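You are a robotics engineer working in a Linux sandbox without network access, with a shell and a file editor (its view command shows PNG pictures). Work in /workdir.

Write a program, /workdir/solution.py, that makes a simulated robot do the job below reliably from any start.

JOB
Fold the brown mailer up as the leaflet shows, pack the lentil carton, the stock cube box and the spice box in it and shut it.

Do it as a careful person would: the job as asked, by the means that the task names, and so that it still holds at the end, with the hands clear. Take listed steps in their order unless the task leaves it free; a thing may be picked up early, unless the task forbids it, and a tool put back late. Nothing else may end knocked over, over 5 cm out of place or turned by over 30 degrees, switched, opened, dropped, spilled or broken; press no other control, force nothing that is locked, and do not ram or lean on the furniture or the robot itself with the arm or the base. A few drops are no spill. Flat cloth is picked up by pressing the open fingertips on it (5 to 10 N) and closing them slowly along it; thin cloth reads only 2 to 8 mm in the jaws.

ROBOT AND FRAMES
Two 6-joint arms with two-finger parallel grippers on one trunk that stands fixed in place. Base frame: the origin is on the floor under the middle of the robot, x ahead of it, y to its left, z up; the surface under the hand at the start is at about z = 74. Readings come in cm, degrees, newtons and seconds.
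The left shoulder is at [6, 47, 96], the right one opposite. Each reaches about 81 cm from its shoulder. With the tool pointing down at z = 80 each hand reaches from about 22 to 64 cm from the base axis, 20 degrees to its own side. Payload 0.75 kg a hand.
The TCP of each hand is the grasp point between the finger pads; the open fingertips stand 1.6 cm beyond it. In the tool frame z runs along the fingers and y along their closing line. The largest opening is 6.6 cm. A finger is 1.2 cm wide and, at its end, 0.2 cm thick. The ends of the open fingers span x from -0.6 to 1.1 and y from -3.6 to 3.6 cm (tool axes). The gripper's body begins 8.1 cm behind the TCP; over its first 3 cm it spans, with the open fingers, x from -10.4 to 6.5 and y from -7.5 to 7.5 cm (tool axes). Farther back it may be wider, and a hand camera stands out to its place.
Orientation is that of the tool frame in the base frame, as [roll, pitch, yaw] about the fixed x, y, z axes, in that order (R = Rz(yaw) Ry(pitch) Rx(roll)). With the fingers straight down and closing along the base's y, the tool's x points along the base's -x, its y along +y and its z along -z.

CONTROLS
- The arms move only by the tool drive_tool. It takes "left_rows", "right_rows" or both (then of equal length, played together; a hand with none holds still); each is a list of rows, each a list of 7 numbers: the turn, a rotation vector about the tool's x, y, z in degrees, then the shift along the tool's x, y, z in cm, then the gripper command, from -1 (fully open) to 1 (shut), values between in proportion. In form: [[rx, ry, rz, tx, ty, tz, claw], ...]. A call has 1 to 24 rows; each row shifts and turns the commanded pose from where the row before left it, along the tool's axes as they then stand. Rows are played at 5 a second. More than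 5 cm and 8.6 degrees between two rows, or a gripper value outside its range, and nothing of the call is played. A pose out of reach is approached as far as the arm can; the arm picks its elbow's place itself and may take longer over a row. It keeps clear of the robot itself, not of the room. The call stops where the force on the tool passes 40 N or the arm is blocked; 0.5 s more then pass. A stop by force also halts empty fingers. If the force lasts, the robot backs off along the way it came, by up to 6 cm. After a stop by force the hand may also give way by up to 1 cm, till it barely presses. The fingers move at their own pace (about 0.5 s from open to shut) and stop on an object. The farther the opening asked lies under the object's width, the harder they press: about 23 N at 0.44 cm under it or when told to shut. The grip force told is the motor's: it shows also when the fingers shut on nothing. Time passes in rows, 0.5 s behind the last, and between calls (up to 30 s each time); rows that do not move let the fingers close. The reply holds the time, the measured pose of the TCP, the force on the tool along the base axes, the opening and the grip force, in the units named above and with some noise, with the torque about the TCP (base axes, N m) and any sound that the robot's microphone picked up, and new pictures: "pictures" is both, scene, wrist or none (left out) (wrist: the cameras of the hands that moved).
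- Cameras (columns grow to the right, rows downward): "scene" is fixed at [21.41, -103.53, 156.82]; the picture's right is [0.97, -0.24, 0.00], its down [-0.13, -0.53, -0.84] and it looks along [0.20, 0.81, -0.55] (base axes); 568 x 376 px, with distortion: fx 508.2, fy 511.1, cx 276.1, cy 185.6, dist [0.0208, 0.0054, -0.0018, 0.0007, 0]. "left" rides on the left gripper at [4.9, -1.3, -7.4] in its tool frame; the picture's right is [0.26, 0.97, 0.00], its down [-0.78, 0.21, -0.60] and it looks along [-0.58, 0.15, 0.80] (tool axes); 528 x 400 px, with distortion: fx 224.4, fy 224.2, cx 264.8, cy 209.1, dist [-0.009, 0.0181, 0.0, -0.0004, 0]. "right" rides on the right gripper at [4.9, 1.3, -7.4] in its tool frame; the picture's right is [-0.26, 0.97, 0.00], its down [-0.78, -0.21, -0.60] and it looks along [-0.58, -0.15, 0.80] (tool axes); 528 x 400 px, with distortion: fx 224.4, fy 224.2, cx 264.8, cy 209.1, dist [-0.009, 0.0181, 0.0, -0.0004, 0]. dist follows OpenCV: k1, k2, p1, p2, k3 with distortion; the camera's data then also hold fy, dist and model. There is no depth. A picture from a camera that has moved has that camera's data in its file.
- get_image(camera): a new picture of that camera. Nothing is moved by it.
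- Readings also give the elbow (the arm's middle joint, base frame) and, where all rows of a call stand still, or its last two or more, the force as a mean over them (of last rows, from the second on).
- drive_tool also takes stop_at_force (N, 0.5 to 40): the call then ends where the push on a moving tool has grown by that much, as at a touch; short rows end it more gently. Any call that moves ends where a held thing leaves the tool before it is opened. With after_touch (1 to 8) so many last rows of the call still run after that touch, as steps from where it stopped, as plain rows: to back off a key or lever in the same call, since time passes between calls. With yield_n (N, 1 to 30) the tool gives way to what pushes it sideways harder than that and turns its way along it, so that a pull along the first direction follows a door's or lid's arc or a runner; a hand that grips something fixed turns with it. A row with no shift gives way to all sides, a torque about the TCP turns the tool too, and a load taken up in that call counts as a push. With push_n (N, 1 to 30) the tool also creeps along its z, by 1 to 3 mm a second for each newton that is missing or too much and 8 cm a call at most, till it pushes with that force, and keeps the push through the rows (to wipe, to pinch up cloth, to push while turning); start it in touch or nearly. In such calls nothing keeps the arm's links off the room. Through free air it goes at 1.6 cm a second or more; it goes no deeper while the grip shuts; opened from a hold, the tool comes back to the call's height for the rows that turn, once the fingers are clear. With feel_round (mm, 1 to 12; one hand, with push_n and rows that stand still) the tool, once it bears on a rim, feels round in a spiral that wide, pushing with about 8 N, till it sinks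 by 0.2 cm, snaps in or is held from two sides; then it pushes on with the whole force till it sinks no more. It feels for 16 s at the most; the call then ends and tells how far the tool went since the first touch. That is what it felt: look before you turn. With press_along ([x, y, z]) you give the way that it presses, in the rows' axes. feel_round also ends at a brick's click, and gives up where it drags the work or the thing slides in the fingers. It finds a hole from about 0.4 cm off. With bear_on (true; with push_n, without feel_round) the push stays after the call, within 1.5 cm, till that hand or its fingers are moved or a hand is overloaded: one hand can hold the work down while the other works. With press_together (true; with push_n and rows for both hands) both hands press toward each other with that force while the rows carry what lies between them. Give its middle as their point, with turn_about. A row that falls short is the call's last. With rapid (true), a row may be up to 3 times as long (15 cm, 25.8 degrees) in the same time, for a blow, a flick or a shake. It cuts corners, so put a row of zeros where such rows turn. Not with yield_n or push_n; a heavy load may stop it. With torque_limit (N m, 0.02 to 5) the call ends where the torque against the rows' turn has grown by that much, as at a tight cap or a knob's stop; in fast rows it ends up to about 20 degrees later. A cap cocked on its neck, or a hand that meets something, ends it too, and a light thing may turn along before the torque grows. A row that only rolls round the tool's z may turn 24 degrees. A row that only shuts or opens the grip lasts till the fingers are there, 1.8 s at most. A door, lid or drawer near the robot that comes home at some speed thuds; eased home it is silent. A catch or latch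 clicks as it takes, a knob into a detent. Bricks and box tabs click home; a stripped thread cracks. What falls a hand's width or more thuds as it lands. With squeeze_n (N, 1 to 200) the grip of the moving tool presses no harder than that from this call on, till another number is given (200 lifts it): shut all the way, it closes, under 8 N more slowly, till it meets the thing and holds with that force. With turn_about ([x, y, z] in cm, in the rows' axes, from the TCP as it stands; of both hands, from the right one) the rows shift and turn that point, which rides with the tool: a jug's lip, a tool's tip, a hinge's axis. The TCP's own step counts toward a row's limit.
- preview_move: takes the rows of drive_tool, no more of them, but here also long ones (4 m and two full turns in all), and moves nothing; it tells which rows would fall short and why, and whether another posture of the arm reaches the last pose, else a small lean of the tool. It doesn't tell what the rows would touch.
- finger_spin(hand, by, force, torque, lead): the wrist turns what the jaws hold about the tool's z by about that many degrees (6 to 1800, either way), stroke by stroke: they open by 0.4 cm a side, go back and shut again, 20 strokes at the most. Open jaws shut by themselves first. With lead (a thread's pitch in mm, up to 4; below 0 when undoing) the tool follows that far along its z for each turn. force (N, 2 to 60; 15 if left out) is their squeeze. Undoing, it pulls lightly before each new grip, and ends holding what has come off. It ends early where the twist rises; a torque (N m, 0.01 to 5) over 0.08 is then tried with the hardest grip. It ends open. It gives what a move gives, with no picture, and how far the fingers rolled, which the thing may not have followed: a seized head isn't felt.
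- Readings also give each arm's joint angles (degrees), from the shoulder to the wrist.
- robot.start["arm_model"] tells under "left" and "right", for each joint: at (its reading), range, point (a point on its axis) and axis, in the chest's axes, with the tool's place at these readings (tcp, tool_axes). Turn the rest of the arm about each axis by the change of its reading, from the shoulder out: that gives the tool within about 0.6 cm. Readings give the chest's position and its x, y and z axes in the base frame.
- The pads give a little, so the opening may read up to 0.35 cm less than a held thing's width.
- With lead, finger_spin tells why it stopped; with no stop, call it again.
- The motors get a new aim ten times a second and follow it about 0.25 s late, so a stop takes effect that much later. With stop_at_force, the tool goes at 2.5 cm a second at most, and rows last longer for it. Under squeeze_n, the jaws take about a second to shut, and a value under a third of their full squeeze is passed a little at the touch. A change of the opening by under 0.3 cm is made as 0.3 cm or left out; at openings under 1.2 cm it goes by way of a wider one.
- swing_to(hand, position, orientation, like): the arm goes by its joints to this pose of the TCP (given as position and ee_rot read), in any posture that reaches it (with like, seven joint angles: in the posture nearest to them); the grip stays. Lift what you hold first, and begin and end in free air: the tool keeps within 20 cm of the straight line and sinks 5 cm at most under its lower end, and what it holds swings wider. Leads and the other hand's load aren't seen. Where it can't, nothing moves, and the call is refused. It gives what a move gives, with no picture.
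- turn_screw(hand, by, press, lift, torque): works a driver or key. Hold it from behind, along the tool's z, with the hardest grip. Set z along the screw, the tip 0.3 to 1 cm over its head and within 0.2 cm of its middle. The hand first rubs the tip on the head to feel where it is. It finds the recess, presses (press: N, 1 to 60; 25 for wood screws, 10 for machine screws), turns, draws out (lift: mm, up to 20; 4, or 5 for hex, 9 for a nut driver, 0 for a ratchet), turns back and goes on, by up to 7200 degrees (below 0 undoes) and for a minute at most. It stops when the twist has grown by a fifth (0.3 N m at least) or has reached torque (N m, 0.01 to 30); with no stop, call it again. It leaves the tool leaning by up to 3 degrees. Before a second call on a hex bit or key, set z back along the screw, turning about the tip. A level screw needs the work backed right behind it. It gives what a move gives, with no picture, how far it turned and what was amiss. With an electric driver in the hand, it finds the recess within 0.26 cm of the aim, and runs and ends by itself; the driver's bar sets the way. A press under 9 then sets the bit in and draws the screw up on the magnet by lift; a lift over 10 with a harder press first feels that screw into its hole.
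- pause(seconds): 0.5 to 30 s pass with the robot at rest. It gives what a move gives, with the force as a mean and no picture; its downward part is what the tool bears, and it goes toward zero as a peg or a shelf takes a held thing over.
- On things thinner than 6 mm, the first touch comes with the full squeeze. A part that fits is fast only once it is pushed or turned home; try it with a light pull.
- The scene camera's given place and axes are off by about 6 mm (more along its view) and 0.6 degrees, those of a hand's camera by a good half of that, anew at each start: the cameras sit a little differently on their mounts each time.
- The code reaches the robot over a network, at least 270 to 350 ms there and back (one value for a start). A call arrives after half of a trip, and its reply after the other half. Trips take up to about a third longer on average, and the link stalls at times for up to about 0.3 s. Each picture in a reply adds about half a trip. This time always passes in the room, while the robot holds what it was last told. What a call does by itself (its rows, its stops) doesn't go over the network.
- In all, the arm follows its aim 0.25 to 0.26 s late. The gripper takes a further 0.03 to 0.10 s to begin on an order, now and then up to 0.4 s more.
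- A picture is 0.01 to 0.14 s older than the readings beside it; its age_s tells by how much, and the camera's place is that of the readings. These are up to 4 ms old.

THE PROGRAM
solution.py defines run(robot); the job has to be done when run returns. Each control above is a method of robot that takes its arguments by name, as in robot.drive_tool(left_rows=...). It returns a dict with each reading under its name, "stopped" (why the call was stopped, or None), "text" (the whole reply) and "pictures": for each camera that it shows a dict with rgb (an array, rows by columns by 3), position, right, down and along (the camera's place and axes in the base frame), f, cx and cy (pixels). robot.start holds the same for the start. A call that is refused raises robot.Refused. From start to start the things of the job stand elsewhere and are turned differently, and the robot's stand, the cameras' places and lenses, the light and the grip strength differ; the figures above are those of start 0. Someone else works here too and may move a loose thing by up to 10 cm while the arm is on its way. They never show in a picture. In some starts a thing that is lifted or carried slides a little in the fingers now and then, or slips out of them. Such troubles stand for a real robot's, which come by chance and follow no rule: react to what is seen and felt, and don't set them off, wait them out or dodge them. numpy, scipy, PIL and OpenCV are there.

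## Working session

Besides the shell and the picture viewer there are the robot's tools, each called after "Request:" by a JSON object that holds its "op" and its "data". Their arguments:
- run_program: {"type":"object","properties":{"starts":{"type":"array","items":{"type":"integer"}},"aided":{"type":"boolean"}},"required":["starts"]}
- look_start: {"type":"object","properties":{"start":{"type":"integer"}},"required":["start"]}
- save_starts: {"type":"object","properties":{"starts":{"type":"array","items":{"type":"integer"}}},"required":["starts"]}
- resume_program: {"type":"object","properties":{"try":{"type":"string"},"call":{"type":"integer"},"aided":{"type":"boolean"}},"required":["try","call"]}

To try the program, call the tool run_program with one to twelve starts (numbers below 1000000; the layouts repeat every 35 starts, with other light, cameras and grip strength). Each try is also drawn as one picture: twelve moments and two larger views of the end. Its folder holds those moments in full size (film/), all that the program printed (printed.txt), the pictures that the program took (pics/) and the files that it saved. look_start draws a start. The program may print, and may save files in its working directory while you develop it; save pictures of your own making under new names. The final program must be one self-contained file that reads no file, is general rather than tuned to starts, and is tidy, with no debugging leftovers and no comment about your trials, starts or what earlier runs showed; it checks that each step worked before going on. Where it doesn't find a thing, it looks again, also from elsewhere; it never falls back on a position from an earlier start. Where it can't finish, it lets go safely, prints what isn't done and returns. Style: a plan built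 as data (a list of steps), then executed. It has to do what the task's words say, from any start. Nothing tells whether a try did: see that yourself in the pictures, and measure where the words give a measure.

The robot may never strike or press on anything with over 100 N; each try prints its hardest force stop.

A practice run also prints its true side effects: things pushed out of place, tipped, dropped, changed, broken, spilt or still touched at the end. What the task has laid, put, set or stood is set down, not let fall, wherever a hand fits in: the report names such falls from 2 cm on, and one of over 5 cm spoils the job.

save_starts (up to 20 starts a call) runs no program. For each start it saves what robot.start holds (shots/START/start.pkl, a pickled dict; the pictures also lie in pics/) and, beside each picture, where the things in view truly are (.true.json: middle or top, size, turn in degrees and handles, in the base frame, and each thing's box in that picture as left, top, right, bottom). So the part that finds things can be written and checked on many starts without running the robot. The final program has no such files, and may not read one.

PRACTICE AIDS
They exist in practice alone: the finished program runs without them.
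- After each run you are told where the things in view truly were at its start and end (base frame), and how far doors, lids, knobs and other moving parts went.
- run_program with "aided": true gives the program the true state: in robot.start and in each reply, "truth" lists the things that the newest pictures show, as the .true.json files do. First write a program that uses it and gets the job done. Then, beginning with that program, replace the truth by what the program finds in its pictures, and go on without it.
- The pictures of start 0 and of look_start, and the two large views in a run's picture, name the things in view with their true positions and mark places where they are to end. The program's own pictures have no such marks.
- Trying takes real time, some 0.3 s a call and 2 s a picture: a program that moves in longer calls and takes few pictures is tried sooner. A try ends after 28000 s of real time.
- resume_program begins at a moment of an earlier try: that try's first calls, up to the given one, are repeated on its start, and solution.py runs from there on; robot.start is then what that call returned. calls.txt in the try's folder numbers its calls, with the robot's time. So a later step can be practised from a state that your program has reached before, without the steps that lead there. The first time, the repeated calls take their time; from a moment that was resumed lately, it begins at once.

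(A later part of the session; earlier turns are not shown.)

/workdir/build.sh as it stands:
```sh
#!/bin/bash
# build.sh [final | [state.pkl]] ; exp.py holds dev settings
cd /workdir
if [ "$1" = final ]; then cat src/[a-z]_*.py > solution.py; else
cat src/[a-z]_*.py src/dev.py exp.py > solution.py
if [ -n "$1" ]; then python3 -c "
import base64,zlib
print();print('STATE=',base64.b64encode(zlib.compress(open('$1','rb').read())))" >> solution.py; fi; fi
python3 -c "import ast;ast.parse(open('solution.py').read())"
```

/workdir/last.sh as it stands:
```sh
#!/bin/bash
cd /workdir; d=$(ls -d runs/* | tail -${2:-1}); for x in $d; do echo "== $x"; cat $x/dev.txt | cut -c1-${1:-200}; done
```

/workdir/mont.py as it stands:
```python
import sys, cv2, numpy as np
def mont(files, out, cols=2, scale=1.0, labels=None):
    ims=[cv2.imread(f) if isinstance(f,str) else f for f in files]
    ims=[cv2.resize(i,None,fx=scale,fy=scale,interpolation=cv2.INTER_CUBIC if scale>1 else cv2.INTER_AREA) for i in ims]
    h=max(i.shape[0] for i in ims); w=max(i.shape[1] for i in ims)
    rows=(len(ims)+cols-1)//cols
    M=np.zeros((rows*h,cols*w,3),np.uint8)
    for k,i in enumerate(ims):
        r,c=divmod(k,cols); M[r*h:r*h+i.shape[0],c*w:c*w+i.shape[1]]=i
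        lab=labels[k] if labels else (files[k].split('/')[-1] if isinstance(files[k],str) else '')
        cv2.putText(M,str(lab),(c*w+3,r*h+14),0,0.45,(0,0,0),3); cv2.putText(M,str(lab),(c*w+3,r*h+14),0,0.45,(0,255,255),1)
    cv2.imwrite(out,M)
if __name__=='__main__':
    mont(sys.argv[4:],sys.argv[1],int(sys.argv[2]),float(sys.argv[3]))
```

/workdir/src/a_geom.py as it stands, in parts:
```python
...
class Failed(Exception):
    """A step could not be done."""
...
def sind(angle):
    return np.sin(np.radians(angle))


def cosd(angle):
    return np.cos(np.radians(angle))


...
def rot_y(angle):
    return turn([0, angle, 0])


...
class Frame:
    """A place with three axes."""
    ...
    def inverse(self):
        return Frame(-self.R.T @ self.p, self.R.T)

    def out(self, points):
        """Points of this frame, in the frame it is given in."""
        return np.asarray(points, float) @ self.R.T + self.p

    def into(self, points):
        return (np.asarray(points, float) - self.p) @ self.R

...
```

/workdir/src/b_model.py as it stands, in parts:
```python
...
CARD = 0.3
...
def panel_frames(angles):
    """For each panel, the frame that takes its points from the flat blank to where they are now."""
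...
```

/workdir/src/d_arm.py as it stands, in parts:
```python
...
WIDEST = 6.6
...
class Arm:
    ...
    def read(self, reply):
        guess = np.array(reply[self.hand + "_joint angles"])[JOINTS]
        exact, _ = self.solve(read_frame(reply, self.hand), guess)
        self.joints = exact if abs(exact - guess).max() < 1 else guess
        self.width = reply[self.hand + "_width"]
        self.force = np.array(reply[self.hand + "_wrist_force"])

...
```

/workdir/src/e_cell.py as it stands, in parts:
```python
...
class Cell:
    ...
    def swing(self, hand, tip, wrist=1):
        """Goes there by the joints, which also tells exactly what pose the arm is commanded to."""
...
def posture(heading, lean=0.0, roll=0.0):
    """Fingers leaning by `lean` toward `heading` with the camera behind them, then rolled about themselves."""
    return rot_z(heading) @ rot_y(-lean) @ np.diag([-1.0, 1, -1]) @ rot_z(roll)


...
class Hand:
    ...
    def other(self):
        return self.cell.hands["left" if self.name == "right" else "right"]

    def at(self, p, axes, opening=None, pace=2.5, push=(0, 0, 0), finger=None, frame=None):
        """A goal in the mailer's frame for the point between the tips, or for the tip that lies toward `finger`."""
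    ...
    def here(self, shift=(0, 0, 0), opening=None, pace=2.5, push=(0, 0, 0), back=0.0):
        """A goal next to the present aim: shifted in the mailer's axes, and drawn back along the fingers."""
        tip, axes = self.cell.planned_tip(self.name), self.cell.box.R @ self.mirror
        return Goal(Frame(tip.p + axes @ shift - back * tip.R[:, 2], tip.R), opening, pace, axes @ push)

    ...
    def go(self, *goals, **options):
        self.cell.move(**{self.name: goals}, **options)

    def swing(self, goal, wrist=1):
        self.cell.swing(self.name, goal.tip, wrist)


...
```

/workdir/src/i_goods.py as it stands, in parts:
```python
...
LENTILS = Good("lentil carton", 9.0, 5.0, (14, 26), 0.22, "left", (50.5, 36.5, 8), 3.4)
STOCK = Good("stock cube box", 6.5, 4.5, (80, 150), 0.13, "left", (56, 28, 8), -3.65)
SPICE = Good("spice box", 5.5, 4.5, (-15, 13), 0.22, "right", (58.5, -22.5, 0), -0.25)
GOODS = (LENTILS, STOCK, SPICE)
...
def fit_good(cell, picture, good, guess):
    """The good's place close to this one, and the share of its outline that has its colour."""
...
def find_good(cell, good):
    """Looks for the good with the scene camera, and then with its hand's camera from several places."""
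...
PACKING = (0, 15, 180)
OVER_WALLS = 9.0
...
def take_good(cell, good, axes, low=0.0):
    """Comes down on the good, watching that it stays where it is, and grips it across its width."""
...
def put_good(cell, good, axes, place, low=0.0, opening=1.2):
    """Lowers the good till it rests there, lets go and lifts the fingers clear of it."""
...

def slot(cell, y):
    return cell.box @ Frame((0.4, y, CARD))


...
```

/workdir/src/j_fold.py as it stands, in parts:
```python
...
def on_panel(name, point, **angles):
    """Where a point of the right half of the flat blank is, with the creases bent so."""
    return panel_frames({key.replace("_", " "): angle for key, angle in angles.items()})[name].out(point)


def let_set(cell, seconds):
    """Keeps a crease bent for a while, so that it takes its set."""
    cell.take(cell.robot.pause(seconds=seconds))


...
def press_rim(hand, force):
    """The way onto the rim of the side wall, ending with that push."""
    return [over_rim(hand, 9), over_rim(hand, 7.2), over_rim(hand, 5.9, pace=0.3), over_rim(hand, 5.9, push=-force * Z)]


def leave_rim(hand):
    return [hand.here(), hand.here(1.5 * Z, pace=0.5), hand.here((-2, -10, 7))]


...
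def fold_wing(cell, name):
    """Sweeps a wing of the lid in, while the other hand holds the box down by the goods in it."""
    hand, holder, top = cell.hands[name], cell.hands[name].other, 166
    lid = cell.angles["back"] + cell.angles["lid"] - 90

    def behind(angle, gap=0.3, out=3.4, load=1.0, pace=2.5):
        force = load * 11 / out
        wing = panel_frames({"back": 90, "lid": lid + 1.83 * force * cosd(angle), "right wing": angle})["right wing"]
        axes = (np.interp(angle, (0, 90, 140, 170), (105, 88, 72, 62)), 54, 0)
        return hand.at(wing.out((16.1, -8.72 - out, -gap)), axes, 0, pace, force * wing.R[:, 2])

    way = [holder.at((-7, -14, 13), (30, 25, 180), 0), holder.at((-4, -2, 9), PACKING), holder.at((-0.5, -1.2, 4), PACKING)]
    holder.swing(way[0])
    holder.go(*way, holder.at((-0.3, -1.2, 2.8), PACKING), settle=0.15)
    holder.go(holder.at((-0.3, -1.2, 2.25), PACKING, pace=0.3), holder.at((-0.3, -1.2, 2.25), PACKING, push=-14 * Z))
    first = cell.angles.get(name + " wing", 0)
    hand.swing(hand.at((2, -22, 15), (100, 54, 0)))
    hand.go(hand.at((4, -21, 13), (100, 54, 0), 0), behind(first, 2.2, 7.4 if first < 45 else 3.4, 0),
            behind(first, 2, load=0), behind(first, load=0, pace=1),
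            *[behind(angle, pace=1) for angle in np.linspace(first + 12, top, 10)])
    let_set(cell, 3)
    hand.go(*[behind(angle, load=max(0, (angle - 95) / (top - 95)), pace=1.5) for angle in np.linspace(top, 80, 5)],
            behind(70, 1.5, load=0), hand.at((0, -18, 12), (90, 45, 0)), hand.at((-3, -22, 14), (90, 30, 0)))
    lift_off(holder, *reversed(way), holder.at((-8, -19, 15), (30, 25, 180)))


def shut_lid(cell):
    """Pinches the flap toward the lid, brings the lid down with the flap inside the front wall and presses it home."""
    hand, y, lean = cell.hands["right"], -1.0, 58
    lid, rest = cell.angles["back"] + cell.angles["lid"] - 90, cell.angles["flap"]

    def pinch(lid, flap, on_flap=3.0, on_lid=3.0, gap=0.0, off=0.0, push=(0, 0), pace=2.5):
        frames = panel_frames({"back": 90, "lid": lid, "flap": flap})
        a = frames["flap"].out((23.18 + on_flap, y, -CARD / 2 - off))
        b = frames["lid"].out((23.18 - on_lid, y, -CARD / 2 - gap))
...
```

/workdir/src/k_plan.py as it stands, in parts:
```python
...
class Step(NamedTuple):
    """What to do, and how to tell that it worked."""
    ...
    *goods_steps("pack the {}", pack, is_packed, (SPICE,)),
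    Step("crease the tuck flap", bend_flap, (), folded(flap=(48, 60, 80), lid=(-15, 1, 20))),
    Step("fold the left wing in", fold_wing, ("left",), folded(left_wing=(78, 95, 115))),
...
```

Request:
{"op": "resume_program", "data": {"try": "059_start14", "call": 591, "aided": true}}

```text
start 14: the program ran to its end; ended at 1139 s after 22 calls; force stops 0; side effects: none; picture: runs/060_start14/film.png
truly, at the start (base frame, cm): brown mailer middle [30.8, -5.0, 74.1], turned -89.0 degrees; lentil carton middle [47.6, 31.2, 74.9], turned -108.0 degrees; brown mailer inside top [31.2, -5.0, 74.3], turned -89.0 degrees; stock cube box middle [53.2, 22.5, 74.9], turned -101.0 degrees; spice box middle [52.0, -25.6, 74.9], turned -78.0 degrees; brown mailer left inner wall middle [30.5, 14.2, 74.1], turned to 0.0 degrees (shut 90.0, open 0.0); brown mailer left wall top middle [30.5, 11.0, 74.1], turned to 0.0 degrees (shut 90.0, open 0.0); brown mailer back wall middle [39.6, -4.8, 74.1], turned to -0.0 degrees (shut 90.0, open 0.0); brown mailer right outer wall middle [31.1, -17.7, 74.1], turned to -0.0 degrees (shut 90.0, open 0.0); brown mailer left outer wall middle [30.6, 7.8, 74.1], turned to -0.0 degrees (shut 90.0, open 0.0); brown mailer right back ear middle [39.7, -16.9, 74.1], turned to 0.0 degrees (shut 90.0, open 0.0); brown mailer left back ear middle [39.3, 7.3, 74.1], turned to 0.0 degrees (shut 90.0, open 0.0); brown mailer right wall top middle [31.1, -21.0, 74.1], turned to 0.0 degrees (shut 90.0, open 0.0); brown mailer front wall middle [22.1, -5.1, 74.1], turned to 0.0 degrees (shut 90.0, open 0.0); brown mailer right front ear middle [22.4, -17.2, 74.1], turned to -0.0 degrees (shut 90.0, open 0.0); brown mailer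 left front ear middle [21.9, 7.0, 74.1], turned to -0.0 degrees (shut 90.0, open 0.0)
truly, at the end (base frame, cm): brown mailer middle [36.1, 2.6, 74.1], turned -89.0 degrees; lentil carton middle [36.6, 7.7, 75.2], turned -95.0 degrees; brown mailer left wall top middle [35.9, 12.2, 79.9], turned to 93.5 degrees (shut 90.0, open 0.0); brown mailer right wall top middle [36.2, -6.9, 79.9], turned to 93.9 degrees (shut 90.0, open 0.0); brown mailer left lid wing middle [35.5, 11.2, 79.8], turned to 93.8 degrees (shut 90.0, open 0.0); brown mailer right lid wing middle [35.8, -5.9, 79.8], turned to 95.5 degrees (shut 90.0, open 0.0); brown mailer left outer wall middle [35.9, 12.5, 77.1], turned to 89.5 degrees (shut 90.0, open 0.0); brown mailer right outer wall middle [36.2, -7.2, 77.1], turned to 89.5 degrees (shut 90.0, open 0.0); brown mailer tuck flap middle [30.7, 2.5, 81.1], turned to 101.2 degrees (shut 90.0, open 0.0); brown mailer lid middle [36.4, 2.6, 81.8], turned to 70.2 degrees (shut 90.0, open 0.0); eight-sided hub middle [26.0, -38.5, 77.9], turned -90.0 degrees; brown mailer front wall middle [30.1, 2.5, 77.0], turned to 88.2 degrees (shut 90.0, open 0.0); marble foot middle [40.0, -38.5, 76.7], turned -90.0 degrees; brown mailer back wall middle [41.9, 2.7, 77.1], turned to 91.0 degrees (shut 90.0, open 0.0); yoghurt maker cover middle [33.0, 58.3, 79.6], turned -179.0 degrees; square post middle [54.5, -43.0, 75.2], turned -98.0 degrees
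truly, parts that move: brown mailer left inner wall turns from 90 (shut) to 0 (open) degrees: 0 at the start, 0 to 85.8 on the way, 85.8 at the end; brown mailer left wall top turns from 90 (shut) to 0 (open) degrees: 0 at the start, 0 to 93.8 on the way, 93.5 at the end; brown mailer back wall turns from 90 (shut) to 0 (open) degrees: -0 at the start, -0 to 91.3 on the way, 91 at the end; brown mailer right outer wall turns from 90 (shut) to 0 (open) degrees: -0 at the start, -0 to 89.5 on the way, 89.5 at the end; brown mailer left outer wall turns from 90 (shut) to 0 (open) degrees: -0 at the start, -0 to 89.6 on the way, 89.5 at the end; brown mailer right back ear turns from 90 (shut) to 0 (open) degrees: 0 at the start, 0 to 0 on the way, 0 at the end; brown mailer left back ear turns from 90 (shut) to 0 (open) degrees: 0 at the start, 0 to 89.5 on the way, 89.5 at the end; brown mailer right wall top turns from 90 (shut) to 0 (open) degrees: 0 at the start, 0 to 94.3 on the way, 93.9 at the end
FAILED at 27 shut the lid: it does not look right
```

```bash
cd /workdir && ./last.sh 220; python3 view.py last; grep -l "shut(cell" runs/05*/solution.py runs/04*/solution.py
```

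```text
== runs/060_start14
27 shut the lid #591
   [shut1547] [0.1 0. ] -0.1 t0 Lo=90 Lt=94 Lw=94 Ro=90 Rt=94 Rw=98 | r [ 5.9 -0.8 19.4] e[-0.  -0.  -0.1] w5.6 F[ 1. -0.  3.]
   [shut1548] [0.1 0. ] -0.1 t0 B=91 lid=4 flap=116 Lt=94 Lw=94 Rfe=90 Ro=90 Rt=94 Rw=98 | r [ 5.1 -0.6 15.9] e[0.3 0.1 0.3] w5.06 F[-8. -3.  6.]
   [shut1549] [ 0.1 -0.1] -0.3 t0 B=91 lid=71 flap=108 Lt=94 Lw=94 Rfe=90 Ro=90 Rt=94 | r [-3.9 -0.7  8. ] e[-0. -0. -0.] w3.87 F[0. 1. 5.]
   [shut1552] [-0.4  0.1] -0.8 t0 B=91 lid=71 flap=100 Lt=94 Lw=94 Rfe=90 Ro=90 Rt=94 | r [-3.7 -0.7  7.6] e[1.8 0.1 2.1] w5.86 F[ -2. -11.  21.]
   [shut1553] [-1.8  0. ] 1.4 t0 lid=70 flap=101 Lfe=90 Lo=90 Lt=94 Lw=94 Rfe=90 Ro=90 Rt=94 | r [ -3.1 -15.9  17.1] e[-0.1  0.1  0.1] w5.98 F[ 6.  2. -4.]
  look [36.7  2.7] 1.1 q[0.84] err [-0.2 -0. ] -0.1 lid=72/70 flap=96/101 Lt=101/94 Lw=84/94 Rfe=78/90 Rt=103/94
FAILED at 27 shut the lid: it does not look right
runs/060_start14 13
runs/050_start14/solution.py
runs/051_start14/solution.py
runs/052_start14/solution.py
runs/053_start14/solution.py
```

View /workdir/v/a.png

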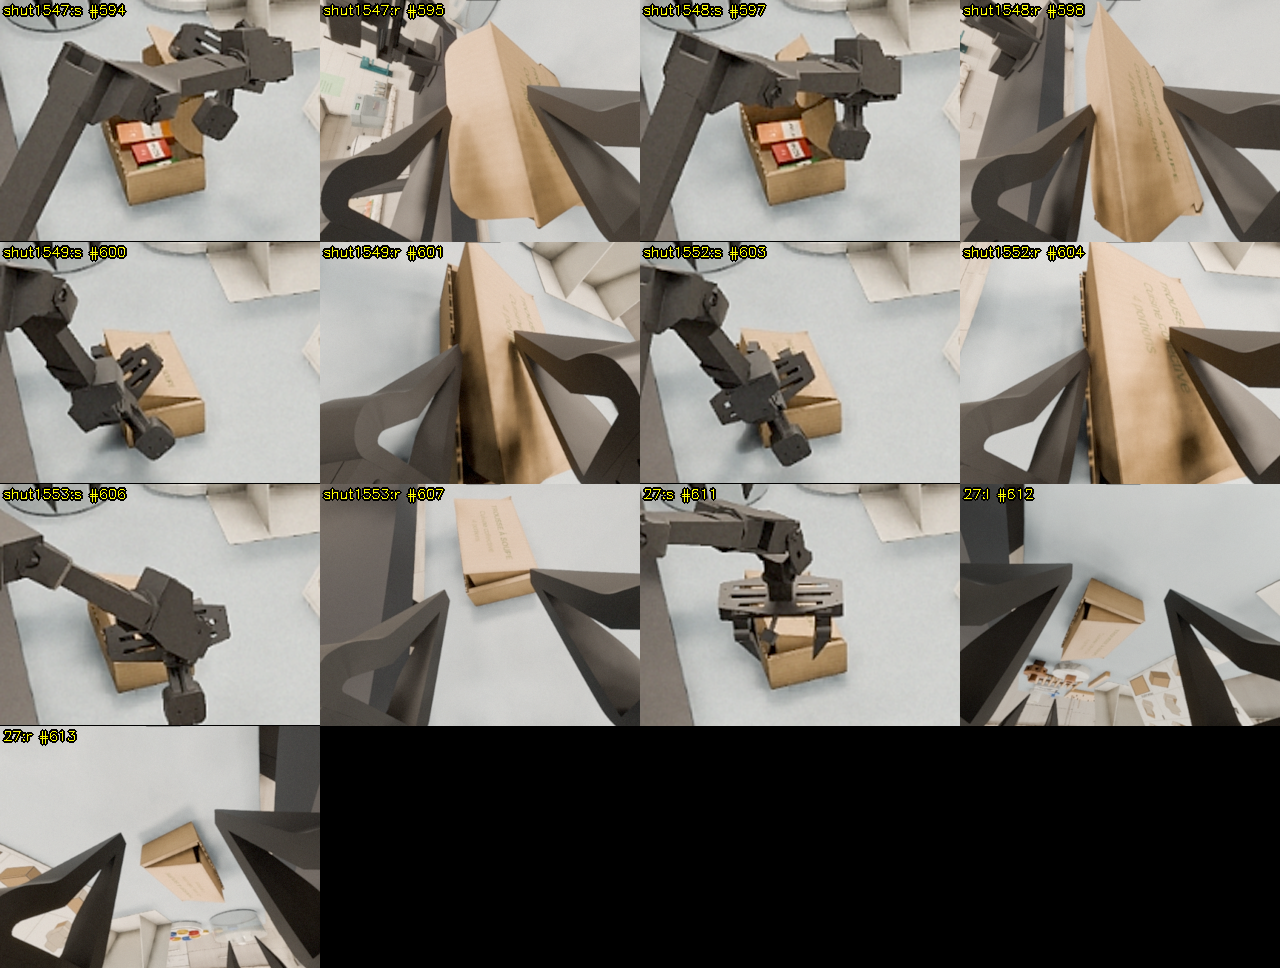

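```bash
cd /workdir && sed -n '150,175p' lib_exp.py | cut -c1-260; echo; sed -n '/^def shut/,/^def [a-r]/p' runs/053*/solution.py | cut -c1-240 | head -30; cat runs/053*/printed.txt | cut -c1-200; python3 view.py last '#600-604'
```

```text
    def S(t): show(cell,t,('scene',hand),False); where(cell,t,(hand,))
    A=4.3; g=G(l0,g0,A,0,1.2,1); m(Goal(Frame(g.tip.p+(0,0,3),g.tip.R),g.opening),g); S('pre')
    def bend(g,b,gap):
        N=0.31*(g-g0)/A; return G(l0+N*(11.48*cosd(g)+A)/1.8,g,A,b,gap,P=(N*sind(g),N*cosd(g)),pace=0.7)
    m(*[bend(*x) for x in ((g0,0.3,1.2),(75,1,1.3),(88,1.8,1.3),(100,2.4,1.0),(114,3,0.4))]); S('bent')
    A=3.0
    m(*[G(l,114,A,3,P=(3,1.2),pace=1) for l in (l0+8,20,28)]); S('l28')
    m(*[G(l,114,A,3,P=(p,1.5),pace=0.8) for l,p in ((36,2.5),(44,2),(52,1.5),(58,1.5))]); S('l58')
    m(*[G(l,g,A,3,P=(1.5,1.8),pace=0.5) for l,g in ((63,114),(68,113),(72,111))]); S('l72')
    R=cell.box.R.T@cell.planned_tip(hand).R; R=sided(hand,(0,0,0),R).R; f=np.sign(R[0,1])
    def T(l,off=0.15,tilt=22,**k):
        Q=R if tilt is None else rot_y(-tilt)@posture(90,lam,180)
        return fold(at(cell,hand,panel_frames(dict(back=90,lid=l))['lid'].out((23.18-3,y,-off))+0.5*Q[:,0],Q,6,finger=f,**k),lid=min(l,90),flap=np.interp(l,(70,90),(104,90)))
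    m(T(72,tilt=None)); S('let'); m(T(80,pace=0.5,tilt=28),T(87,pace=0.5),T(90,pace=0.5,push=(0,0,-4))); S('home')
    m(T(90,1,pace=0.4),T(90,6)); show(cell,'shut',('scene',hand))

def shut(cell,hand,y=-1.0,lam=58,l0=2,g0=60):
    def G(l,g,a=3,b=3,gap=0,off=0,P=None,**k):
        fr=panel_frames(dict(back=90,lid=l,flap=g))
        p,q=fr['flap'].out((23.18+a,y,-0.15-off)),fr['lid'].out((23.18-b,y,-0.15-gap)); d=q-p
        R=rot_y(-np.degrees(np.arctan2(d[2],d[0])))@posture(90,lam,180)
        es,en=fr['lid'].R[:,0],fr['lid'].R[:,2]
        push=np.zeros(3) if P is None else -P[0]*es+P[1]*en
        return fold(at(cell,hand,(p+q)/2+0.5*R[:,0],R,min(6.6,np.linalg.norm(d)),push=push,**k),lid=l,flap=g)
    m=lambda *g,**k:go(cell,**{hand:list(g)},**k)
    def S(t): show(cell,t,('scene',hand),False); where(cell,t,(hand,))
    A=4.3; g=G(l0,g0,A,0,1.2,1); m(Goal(Frame(g.tip.p+(0,0,3),g.tip.R),g.opening),g); S('pre')
    def bend(g,b,gap):
        N=0.31*(g-g0)/A; return G(l0+N*(11.48*cosd(g)+A)/1.8,g,A,b,gap,P=(N*sind(g),N*cosd(g)),pace=0.7)
    m(*[bend(*x) for x in ((g0,0.3,1.2),(75,1,1.3),(88,1.8,1.3),(100,2.4,1.0),(114,3,0.4))]); S('bent')
    A=3.0
    m(*[G(l,114,A,3,P=(3,1.2),pace=1) for l in (l0+8,20,28)]); S('l28')
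    m(*[G(l,114,A,3,P=(p,1.5),pace=0.8) for l,p in ((36,2.5),(44,2),(52,1.5),(58,1.5))]); S('l58')
    m(*[G(l,g,A,3,P=(1.5,1.8),pace=0.5) for l,g in ((63,114),(68,113),(72,111))]); S('l72')
    R=cell.box.R.T@cell.planned_tip(hand).R; R=sided(hand,(0,0,0),R).R; f=np.sign(R[0,1])
    def T(l,off=0.15,tilt=22,**k):
        Q=R if tilt is None else rot_y(-tilt)@posture(90,lam,180)
        return fold(at(cell,hand,panel_frames(dict(back=90,lid=l))['lid'].out((23.18-3,y,-off))+0.5*Q[:,0],Q,6,finger=f,**k),lid=min(l,90),flap=np.interp(l,(70,90),(104,90)))
    m(T(72,tilt=None)); S('let'); m(T(80,pace=0.5,tilt=28),T(87,pace=0.5),T(90,pace=0.5,push=(0,0,-4))); S('home')
    m(T(90,1,pace=0.4),T(90,6)); show(cell,'shut',('scene',hand))
def experiment(cell):
[pre] [37.9, 1.2, 74.1] -1.1 F=90 B=89 lid=-1 flap=60 Lo=90 Lt=93 Li=86 Lw=96 Ro=90 Rt=89 Rw=96
   pre r [ 5.  -0.7 19.2] e[-0.2  0.  -0.2] w5.6 F[-1. -1.  2.] 
[bent] [37.9, 1.2, 74.2] -1.1 F=90 B=91 lid=5 flap=115 Lo=90 Lt=93 Li=86 Lw=96 Ro=90 Rt=89 Rw=96
   bent r [ 4.5 -0.7 15.8] e[0.2 0.1 0.2] w5.06 F[-7. -3.  5.] 
[l28] [37.9, 1.2, 74.1] -1.1 F=90 B=91 lid=22 flap=113 Lo=90 Lt=93 Li=86 Lw=96 Ro=90 Rt=89 Rw=96
   l28 r [ 0.6 -0.7 14.6] e[ 0.3 -0.   0.4] w3.81 F[6. 4. 0.] 
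[l58] [38.0, 1.2, 74.1] -1.1 F=90 B=91 lid=56 flap=111 Lfe=90 Lo=90 Lt=93 Lw=96 Rfe=90 Ro=90 Rt=89 Ri=90 Rw=96
   l58 r [-3.  -0.7 10.3] e[-0.   0.   0.1] w3.84 F[2. 1. 6.] 
[l72] [38.1, 1.1, 74.1] -1.1 F=90 B=91 lid=70 flap=109 Lfe=90 Lt=93 Li=86 Lw=96 Rfe=90 Ro=90 Rt=89 Ri=90 Rw=96
   l72 r [-3.8 -0.8  8. ] e[ 0.1 -0.1 -0. ] w3.87 F[2. 1. 4.] 
[let] [38.1, 1.3, 75.1] -1.1 t9 F=89 B=91 lid=67 flap=103 Lfe=90 Lt=93 Li=86 Lw=96 Rfe=90 Ro=90 Rt=89 Ri=90 Rw=96
   let r [-4.2 -0.6  8.2] e[0.5 0.2 0.8] w5.92 F[ 0. -2.  9.] 
[home] [36.6, 1.2, 74.1] 0.0 F=89 B=91 lid=90 flap=90 Lfe=90 Li=86 Lw=96 Rfe=90 Ro=90 Rt=89 Ri=90 Rw=96
   home r [-5.4 -0.8  5.4] e[ 0.2 -0.1 -0.1] w5.98 F[-3. -3.  5.] 
[shut] [36.6, 1.2, 74.1] 0.0 F=89 B=91 lid=91 flap=89 Lfe=90 Lt=93 Lw=96 Rfe=90 Ro=90 Rt=89 Ri=90 Rw=96
[later] [36.6, 1.2, 74.1] 0.0 F=89 B=91 lid=91 flap=89 Lt=93 Lw=96 Rfe=90 Ro=90 Rt=89 Ri=90 Rw=96
runs/060_start14 4
```

View /workdir/v/a.png

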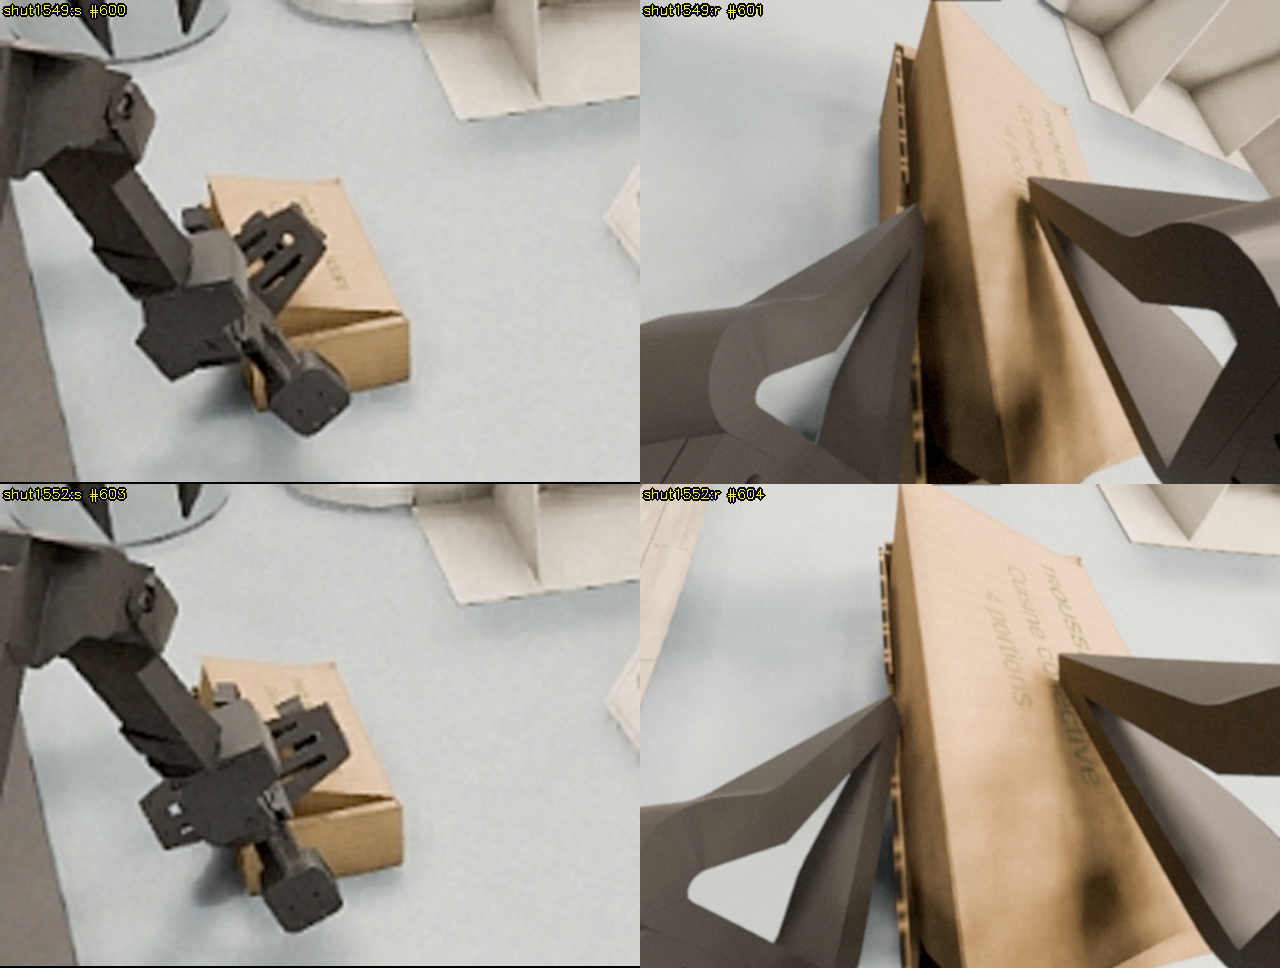

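```bash
cd /workdir && python3 - <<'E'
p='src/j_fold.py'; s=open(p).read()
i=s.index("def shut_lid(cell):")
s=s[:i]+'''LID_Y, LID_LEAN = -1.0, 58


def tuck_flap(hand, lid, rest):
    """Pinches the flap toward the lid and brings the lid down till the flap's edge is inside the front wall."""
    def pinch(lid, flap, on_flap=3.0, on_lid=3.0, gap=0.0, off=0.0, push=(0, 0), pace=2.5):
        frames = panel_frames({"back": 90, "lid": lid, "flap": flap})
        a = frames["flap"].out((23.18 + on_flap, LID_Y, -CARD / 2 - off))
        b = frames["lid"].out((23.18 - on_lid, LID_Y, -CARD / 2 - gap))
        axes = rot_y(-np.degrees(np.arctan2(b[2] - a[2], b[0] - a[0]))) @ posture(90, LID_LEAN, 180)
        return hand.at((a + b) / 2 + 0.5 * axes[:, 0], axes, min(WIDEST, np.linalg.norm(b - a)), pace,
                       frames["lid"].R @ (-push[0], 0, push[1]))

    def bend(flap, on_lid, gap):
        force = 0.072 * max(0, flap - rest)
        return pinch(lid + force * (11.48 * cosd(flap) + 4.3) / 1.8, flap, 4.3, on_lid, gap,
                     push=(force * sind(flap), force * cosd(flap)), pace=0.7)

    start = pinch(lid, rest, 4.3, 0, 1.2, 1)
    hand.go(start._replace(tip=Frame(3 * Z) @ start.tip), start)
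    hand.go(bend(rest, 0.3, 1.2), bend(75, 1, 1.3), bend(88, 1.8, 1.3), bend(100, 2.4, 1), bend(114, 3, 0.4))
    hand.go(*[pinch(angle, 114, push=(3, 1.2), pace=1) for angle in (lid + 8, 20, 28) if angle > lid],
            *[pinch(angle, 114, push=(force, 1.5), pace=0.8)
              for angle, force in ((36, 2.5), (44, 2), (52, 1.5), (58, 1.5)) if angle > lid],
            *[pinch(angle, flap, push=(1.5, 1.8), pace=0.5) for angle, flap in ((63, 114), (68, 113), (72, 111))])


def shut_lid(cell):
    """Tucks the flap in, unless it is in already, and presses the lid home with one fingertip."""
    hand, lid = cell.hands["right"], cell.angles["back"] + cell.angles["lid"] - 90

    def on_lid(angle, opening=6, tilt=6, gap=0.15, pace=0.5, force=0):
        axes = rot_y(-tilt) @ posture(90, LID_LEAN, 180)
        spot = on_panel("lid", (20.18, LID_Y, -gap), back=90, lid=angle) + 0.5 * axes[:, 0]
        return hand.at(spot, axes, opening, pace, -force * Z, finger=X)

    hand.swing(hand.at((3, -12, 24), (90, LID_LEAN, 180)))
    if lid < 66:
        tuck_flap(hand, lid, cell.angles["flap"])
        let_set(cell, 3)
        hand.go(on_lid(72, 4.2, 28, force=1), on_lid(72, 5.2, 18, force=1), on_lid(73, 6, 10, force=1))
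    else:
        hand.go(on_lid(lid, gap=4, pace=2.5), on_lid(lid))
    hand.go(*[on_lid(angle, force=2) for angle in (80, 87) if angle > lid], on_lid(90, force=5))
    let_set(cell, 5)
    hand.go(on_lid(90, gap=1, pace=0.4), on_lid(90, gap=6, pace=2.5), hand.at((-3, -16, 17), (90, LID_LEAN, 180)))
'''
s=s.replace("cell.hands[name].other, 166\n    lid","cell.hands[name].other, 165\n    lid")
open(p,'w').write(s)

p='src/i_goods.py'; s=open(p).read()
i=s.index("def slot(cell, y):")
s=s[:i]+'''# ---------------------------------------------------------------- packing

GAP = (2.6, -3.1)


def slot(cell, y):
    return cell.box @ Frame((0.4, y, CARD))


def corners_in_box(cell, good):
    corners = [(x * good.length / 2, y * good.width / 2, 0) for x in (-1, 1) for y in (-1, 1)]
    return cell.box.into(cell.goods[good].out(corners))


def look_inside(cell, hand, goods):
    """Where these goods lie in the mailer's frame, as the hand's camera sees them from above."""
    hand.go(hand.at((-1.5, 0, 11), PACKING, WIDEST))
    picture, places = cell.picture(hand.name), []
    for good in goods:
        place, share = fit_good(cell, picture, good, cell.goods[good])
        if share < 0.25:
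            raise Failed(f"the {good.name} is not in its place in the mailer")
        cell.goods[good] = place
        places.append(cell.box.inverse() @ place)
    return places


def way_in(hand):
    """The way in over the mailer's side, clear of the lid."""
    return [hand.at((-1, y, OVER_WALLS + 0.6), PACKING) for y in (-24, -10)]


def enter(hand):
    hand.swing(hand.at((-5, -24, 15), PACKING))
    hand.go(*way_in(hand))


def leave(hand):
    hand.go(*reversed(way_in(hand)), hand.at((-5, -24, 15), PACKING))


def pack(cell, good):
    """Lays the good on the mailer's floor; the last one goes into the gap between the others."""
    hand, place, low, opening = cell.hands[good.hand], slot(cell, good.slot), 0.0, 0.9
    if good is SPICE:
        middle = (corners_in_box(cell, LENTILS)[:, 1].min() + corners_in_box(cell, STOCK)[:, 1].max()) / 2
        place, low, opening = slot(cell, middle), 0.4, 0.45
    find_good(cell, good)
    take_good(cell, good, PACKING, low)
    hand.go(hand.here(2.8 * Z, pace=1), *way_in(hand), hand.at((-0.6, 0, OVER_WALLS), PACKING, frame=place),
            carrying=True)
    put_good(cell, good, PACKING, place, low + 0.3 * (good is SPICE), opening)
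    look_inside(cell, hand, [good])
    leave(hand)


def is_packed(cell, good):
    """Whether the good lies on the floor, clear of where the flap comes down."""
    return (abs(corners_in_box(cell, good)[:, :2] - (0.4, 0)) < (5.6, 9.2)).all()


def make_gap(cell):
    """Pushes the two goods in the mailer toward its sides with the shut fingers."""
    hand = cell.hands["right"]
    enter(hand)
    left, right = look_inside(cell, hand, (LENTILS, STOCK))
    middle = (corners_in_box(cell, LENTILS)[:, 1].min() + corners_in_box(cell, STOCK)[:, 1].max()) / 2
    hand.go(hand.at((0.7, middle, 7), PACKING, 0), hand.at((0.7, middle, 3), PACKING), settle=0.15)
    hand.go(hand.at((0.7, middle, 0.8), PACKING, pace=0.7))
    for good, place, side, edge in zip(GOODS, (left, right), (1, -1), GAP):
        def beside(y, **more):
            return hand.at((place.p[0] + 0.35, y, 0.8), (6.5 * side, *PACKING[1:]), **more)
        hand.go(beside(middle, pace=0.7), beside(edge - 0.77 * side, pace=0.25))
        cell.goods[good] = slot(cell, edge + side * good.width / 2)
    hand.go(hand.at((0.7, SPICE.slot, 0.8), PACKING, pace=0.7), hand.at((0.7, SPICE.slot, OVER_WALLS), PACKING))
    look_inside(cell, hand, (LENTILS, STOCK))
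    leave(hand)


def has_gap(cell):
    return corners_in_box(cell, LENTILS)[:, 1].min() - corners_in_box(cell, STOCK)[:, 1].max() > SPICE.width + 0.6


def in_way_of_wings(cell):
    return [good for good in (LENTILS, STOCK) if abs(corners_in_box(cell, good)[:, 1]).max() > 7.95]


def close_up(cell):
    """Draws a good that lies where a wing comes down toward the middle, with a fingertip on its top."""
    for good in in_way_of_wings(cell):
        hand = cell.hands["left" if good is LENTILS else "right"]
        x, y, _ = abs(Y) * 0 + cell.box.into(cell.goods[good].p)
        start, end = 1.2 - abs(y), 1.2 - 7.25 + good.width / 2

        def on_top(y, z, **more):
            return hand.at((x, y, z), PACKING, 0, **more)
        hand.other.go(*press_rim(hand.other, 22))
        enter(hand)
        hand.go(on_top(start, OVER_WALLS), on_top(start, 2.9), settle=0.15)
        hand.go(on_top(start, 2.3, pace=0.3), on_top(start, 2.3, push=-Z))
        hand.go(on_top(end, 2.3, pace=0.2, push=2 * Y - Z))
        hand.go(on_top(end, 2.3), on_top(end, 3, pace=0.4), on_top(end, OVER_WALLS))
        hand.other.go(*leave_rim(hand.other))
        look_inside(cell, hand, GOODS)
        leave(hand)
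'''
s=s.replace("abs(Y) * 0 + ","")
open(p,'w').write(s)
p='src/k_plan.py'; s=open(p).read()
s=s.replace("""    Step("crease the tuck""","""    Step("make room for the wings", close_up, (), lambda cell: not in_way_of_wings(cell)),
    Step("crease the tuck""")
open(p,'w').write(s)
E
cat > exp.py <<'E'
TRACE={'close_up','shut_lid'}
E
./build.sh runs/058_start14/state_24.pkl
```

```text
(no output)
```

Request:
{"op": "resume_program", "data": {"try": "058_start14", "call": 504, "aided": true}}

```text
start 14: the program ran to its end; ended at 1117 s after 109 calls; force stops 0; side effects: none; picture: runs/061_start14/film.png
truly, at the start (base frame, cm): brown mailer middle [30.8, -5.0, 74.1], turned -89.0 degrees; lentil carton middle [47.6, 31.2, 74.9], turned -108.0 degrees; brown mailer inside top [31.2, -5.0, 74.3], turned -89.0 degrees; stock cube box middle [53.2, 22.5, 74.9], turned -101.0 degrees; spice box middle [52.0, -25.6, 74.9], turned -78.0 degrees; brown mailer left inner wall middle [30.5, 14.2, 74.1], turned to 0.0 degrees (shut 90.0, open 0.0); brown mailer left wall top middle [30.5, 11.0, 74.1], turned to 0.0 degrees (shut 90.0, open 0.0); brown mailer back wall middle [39.6, -4.8, 74.1], turned to -0.0 degrees (shut 90.0, open 0.0); brown mailer right outer wall middle [31.1, -17.7, 74.1], turned to -0.0 degrees (shut 90.0, open 0.0); brown mailer left outer wall middle [30.6, 7.8, 74.1], turned to -0.0 degrees (shut 90.0, open 0.0); brown mailer right back ear middle [39.7, -16.9, 74.1], turned to 0.0 degrees (shut 90.0, open 0.0); brown mailer left back ear middle [39.3, 7.3, 74.1], turned to 0.0 degrees (shut 90.0, open 0.0); brown mailer right wall top middle [31.1, -21.0, 74.1], turned to 0.0 degrees (shut 90.0, open 0.0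); brown mailer front wall middle [22.1, -5.1, 74.1], turned to 0.0 degrees (shut 90.0, open 0.0); brown mailer right front ear middle [22.4, -17.2, 74.1], turned to -0.0 degrees (shut 90.0, open 0.0); brown mailer left front ear middle [21.9, 7.0, 74.1], turned to -0.0 degrees (shut 90.0, open 0.0)
truly, at the end (base frame, cm): brown mailer middle [38.0, 2.4, 74.1], turned -90.0 degrees; lentil carton middle [38.3, 6.9, 75.2], turned -96.0 degrees; brown mailer inside top [38.4, 2.4, 74.3], turned -90.0 degrees; stock cube box middle [38.5, -3.1, 75.2], turned -84.0 degrees; spice box middle [38.0, 1.8, 75.2], turned -89.0 degrees; brown mailer right wall top middle [38.0, -7.2, 79.9], turned to 93.7 degrees (shut 90.0, open 0.0); brown mailer right lid wing middle [43.9, -8.5, 85.8], turned to -1.1 degrees (shut 90.0, open 0.0); brown mailer right outer wall middle [38.0, -7.5, 77.1], turned to 89.5 degrees (shut 90.0, open 0.0); brown mailer right inner wall middle [38.0, -6.8, 77.1], turned to 85.5 degrees (shut 90.0, open 0.0); brown mailer left lid wing middle [43.9, 13.2, 85.8], turned to 1.2 degrees (shut 90.0, open 0.0); brown mailer right back ear middle [41.3, -7.2, 76.9], turned to 89.5 degrees (shut 90.0, open 0.0); brown mailer left wall top middle [38.0, 11.9, 79.9], turned to 94.8 degrees (shut 90.0, open 0.0); brown mailer left outer wall middle [38.0, 12.2, 77.1], turned to 89.5 degrees (shut 90.0, open 0.0); brown mailer left inner wall middle [38.0, 11.5, 77.0], turned to 84.5 degrees (shut 90.0, open 0.0); brown mailer front wall middle [32.1, 2.4, 77.0], turned to 89.6 degrees (shut 90.0, open 0.0); brown mailer lid middle [43.9, 2.3, 85.7], turned to 0.0 degrees (shut 90.0, open 0.0)
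truly, parts that move: brown mailer left inner wall turns from 90 (shut) to 0 (open) degrees: 0 at the start, 0 to 85.6 on the way, 84.5 at the end; brown mailer left wall top turns from 90 (shut) to 0 (open) degrees: 0 at the start, 0 to 94.9 on the way, 94.8 at the end; brown mailer back wall turns from 90 (shut) to 0 (open) degrees: -0 at the start, -0 to 89.8 on the way, 89.8 at the end; brown mailer right outer wall turns from 90 (shut) to 0 (open) degrees: -0 at the start, -0 to 90.5 on the way, 89.5 at the end; brown mailer left outer wall turns from 90 (shut) to 0 (open) degrees: -0 at the start, -0 to 90.4 on the way, 89.5 at the end; brown mailer right back ear turns from 90 (shut) to 0 (open) degrees: 0 at the start, 0 to 91 on the way, 89.5 at the end; brown mailer left back ear turns from 90 (shut) to 0 (open) degrees: 0 at the start, 0 to 90 on the way, 89.5 at the end; brown mailer right wall top turns from 90 (shut) to 0 (open) degrees: 0 at the start, 0 to 94.3 on the way, 93.7 at the end
FAILED at 24 make room for the wings: it does not look right
```

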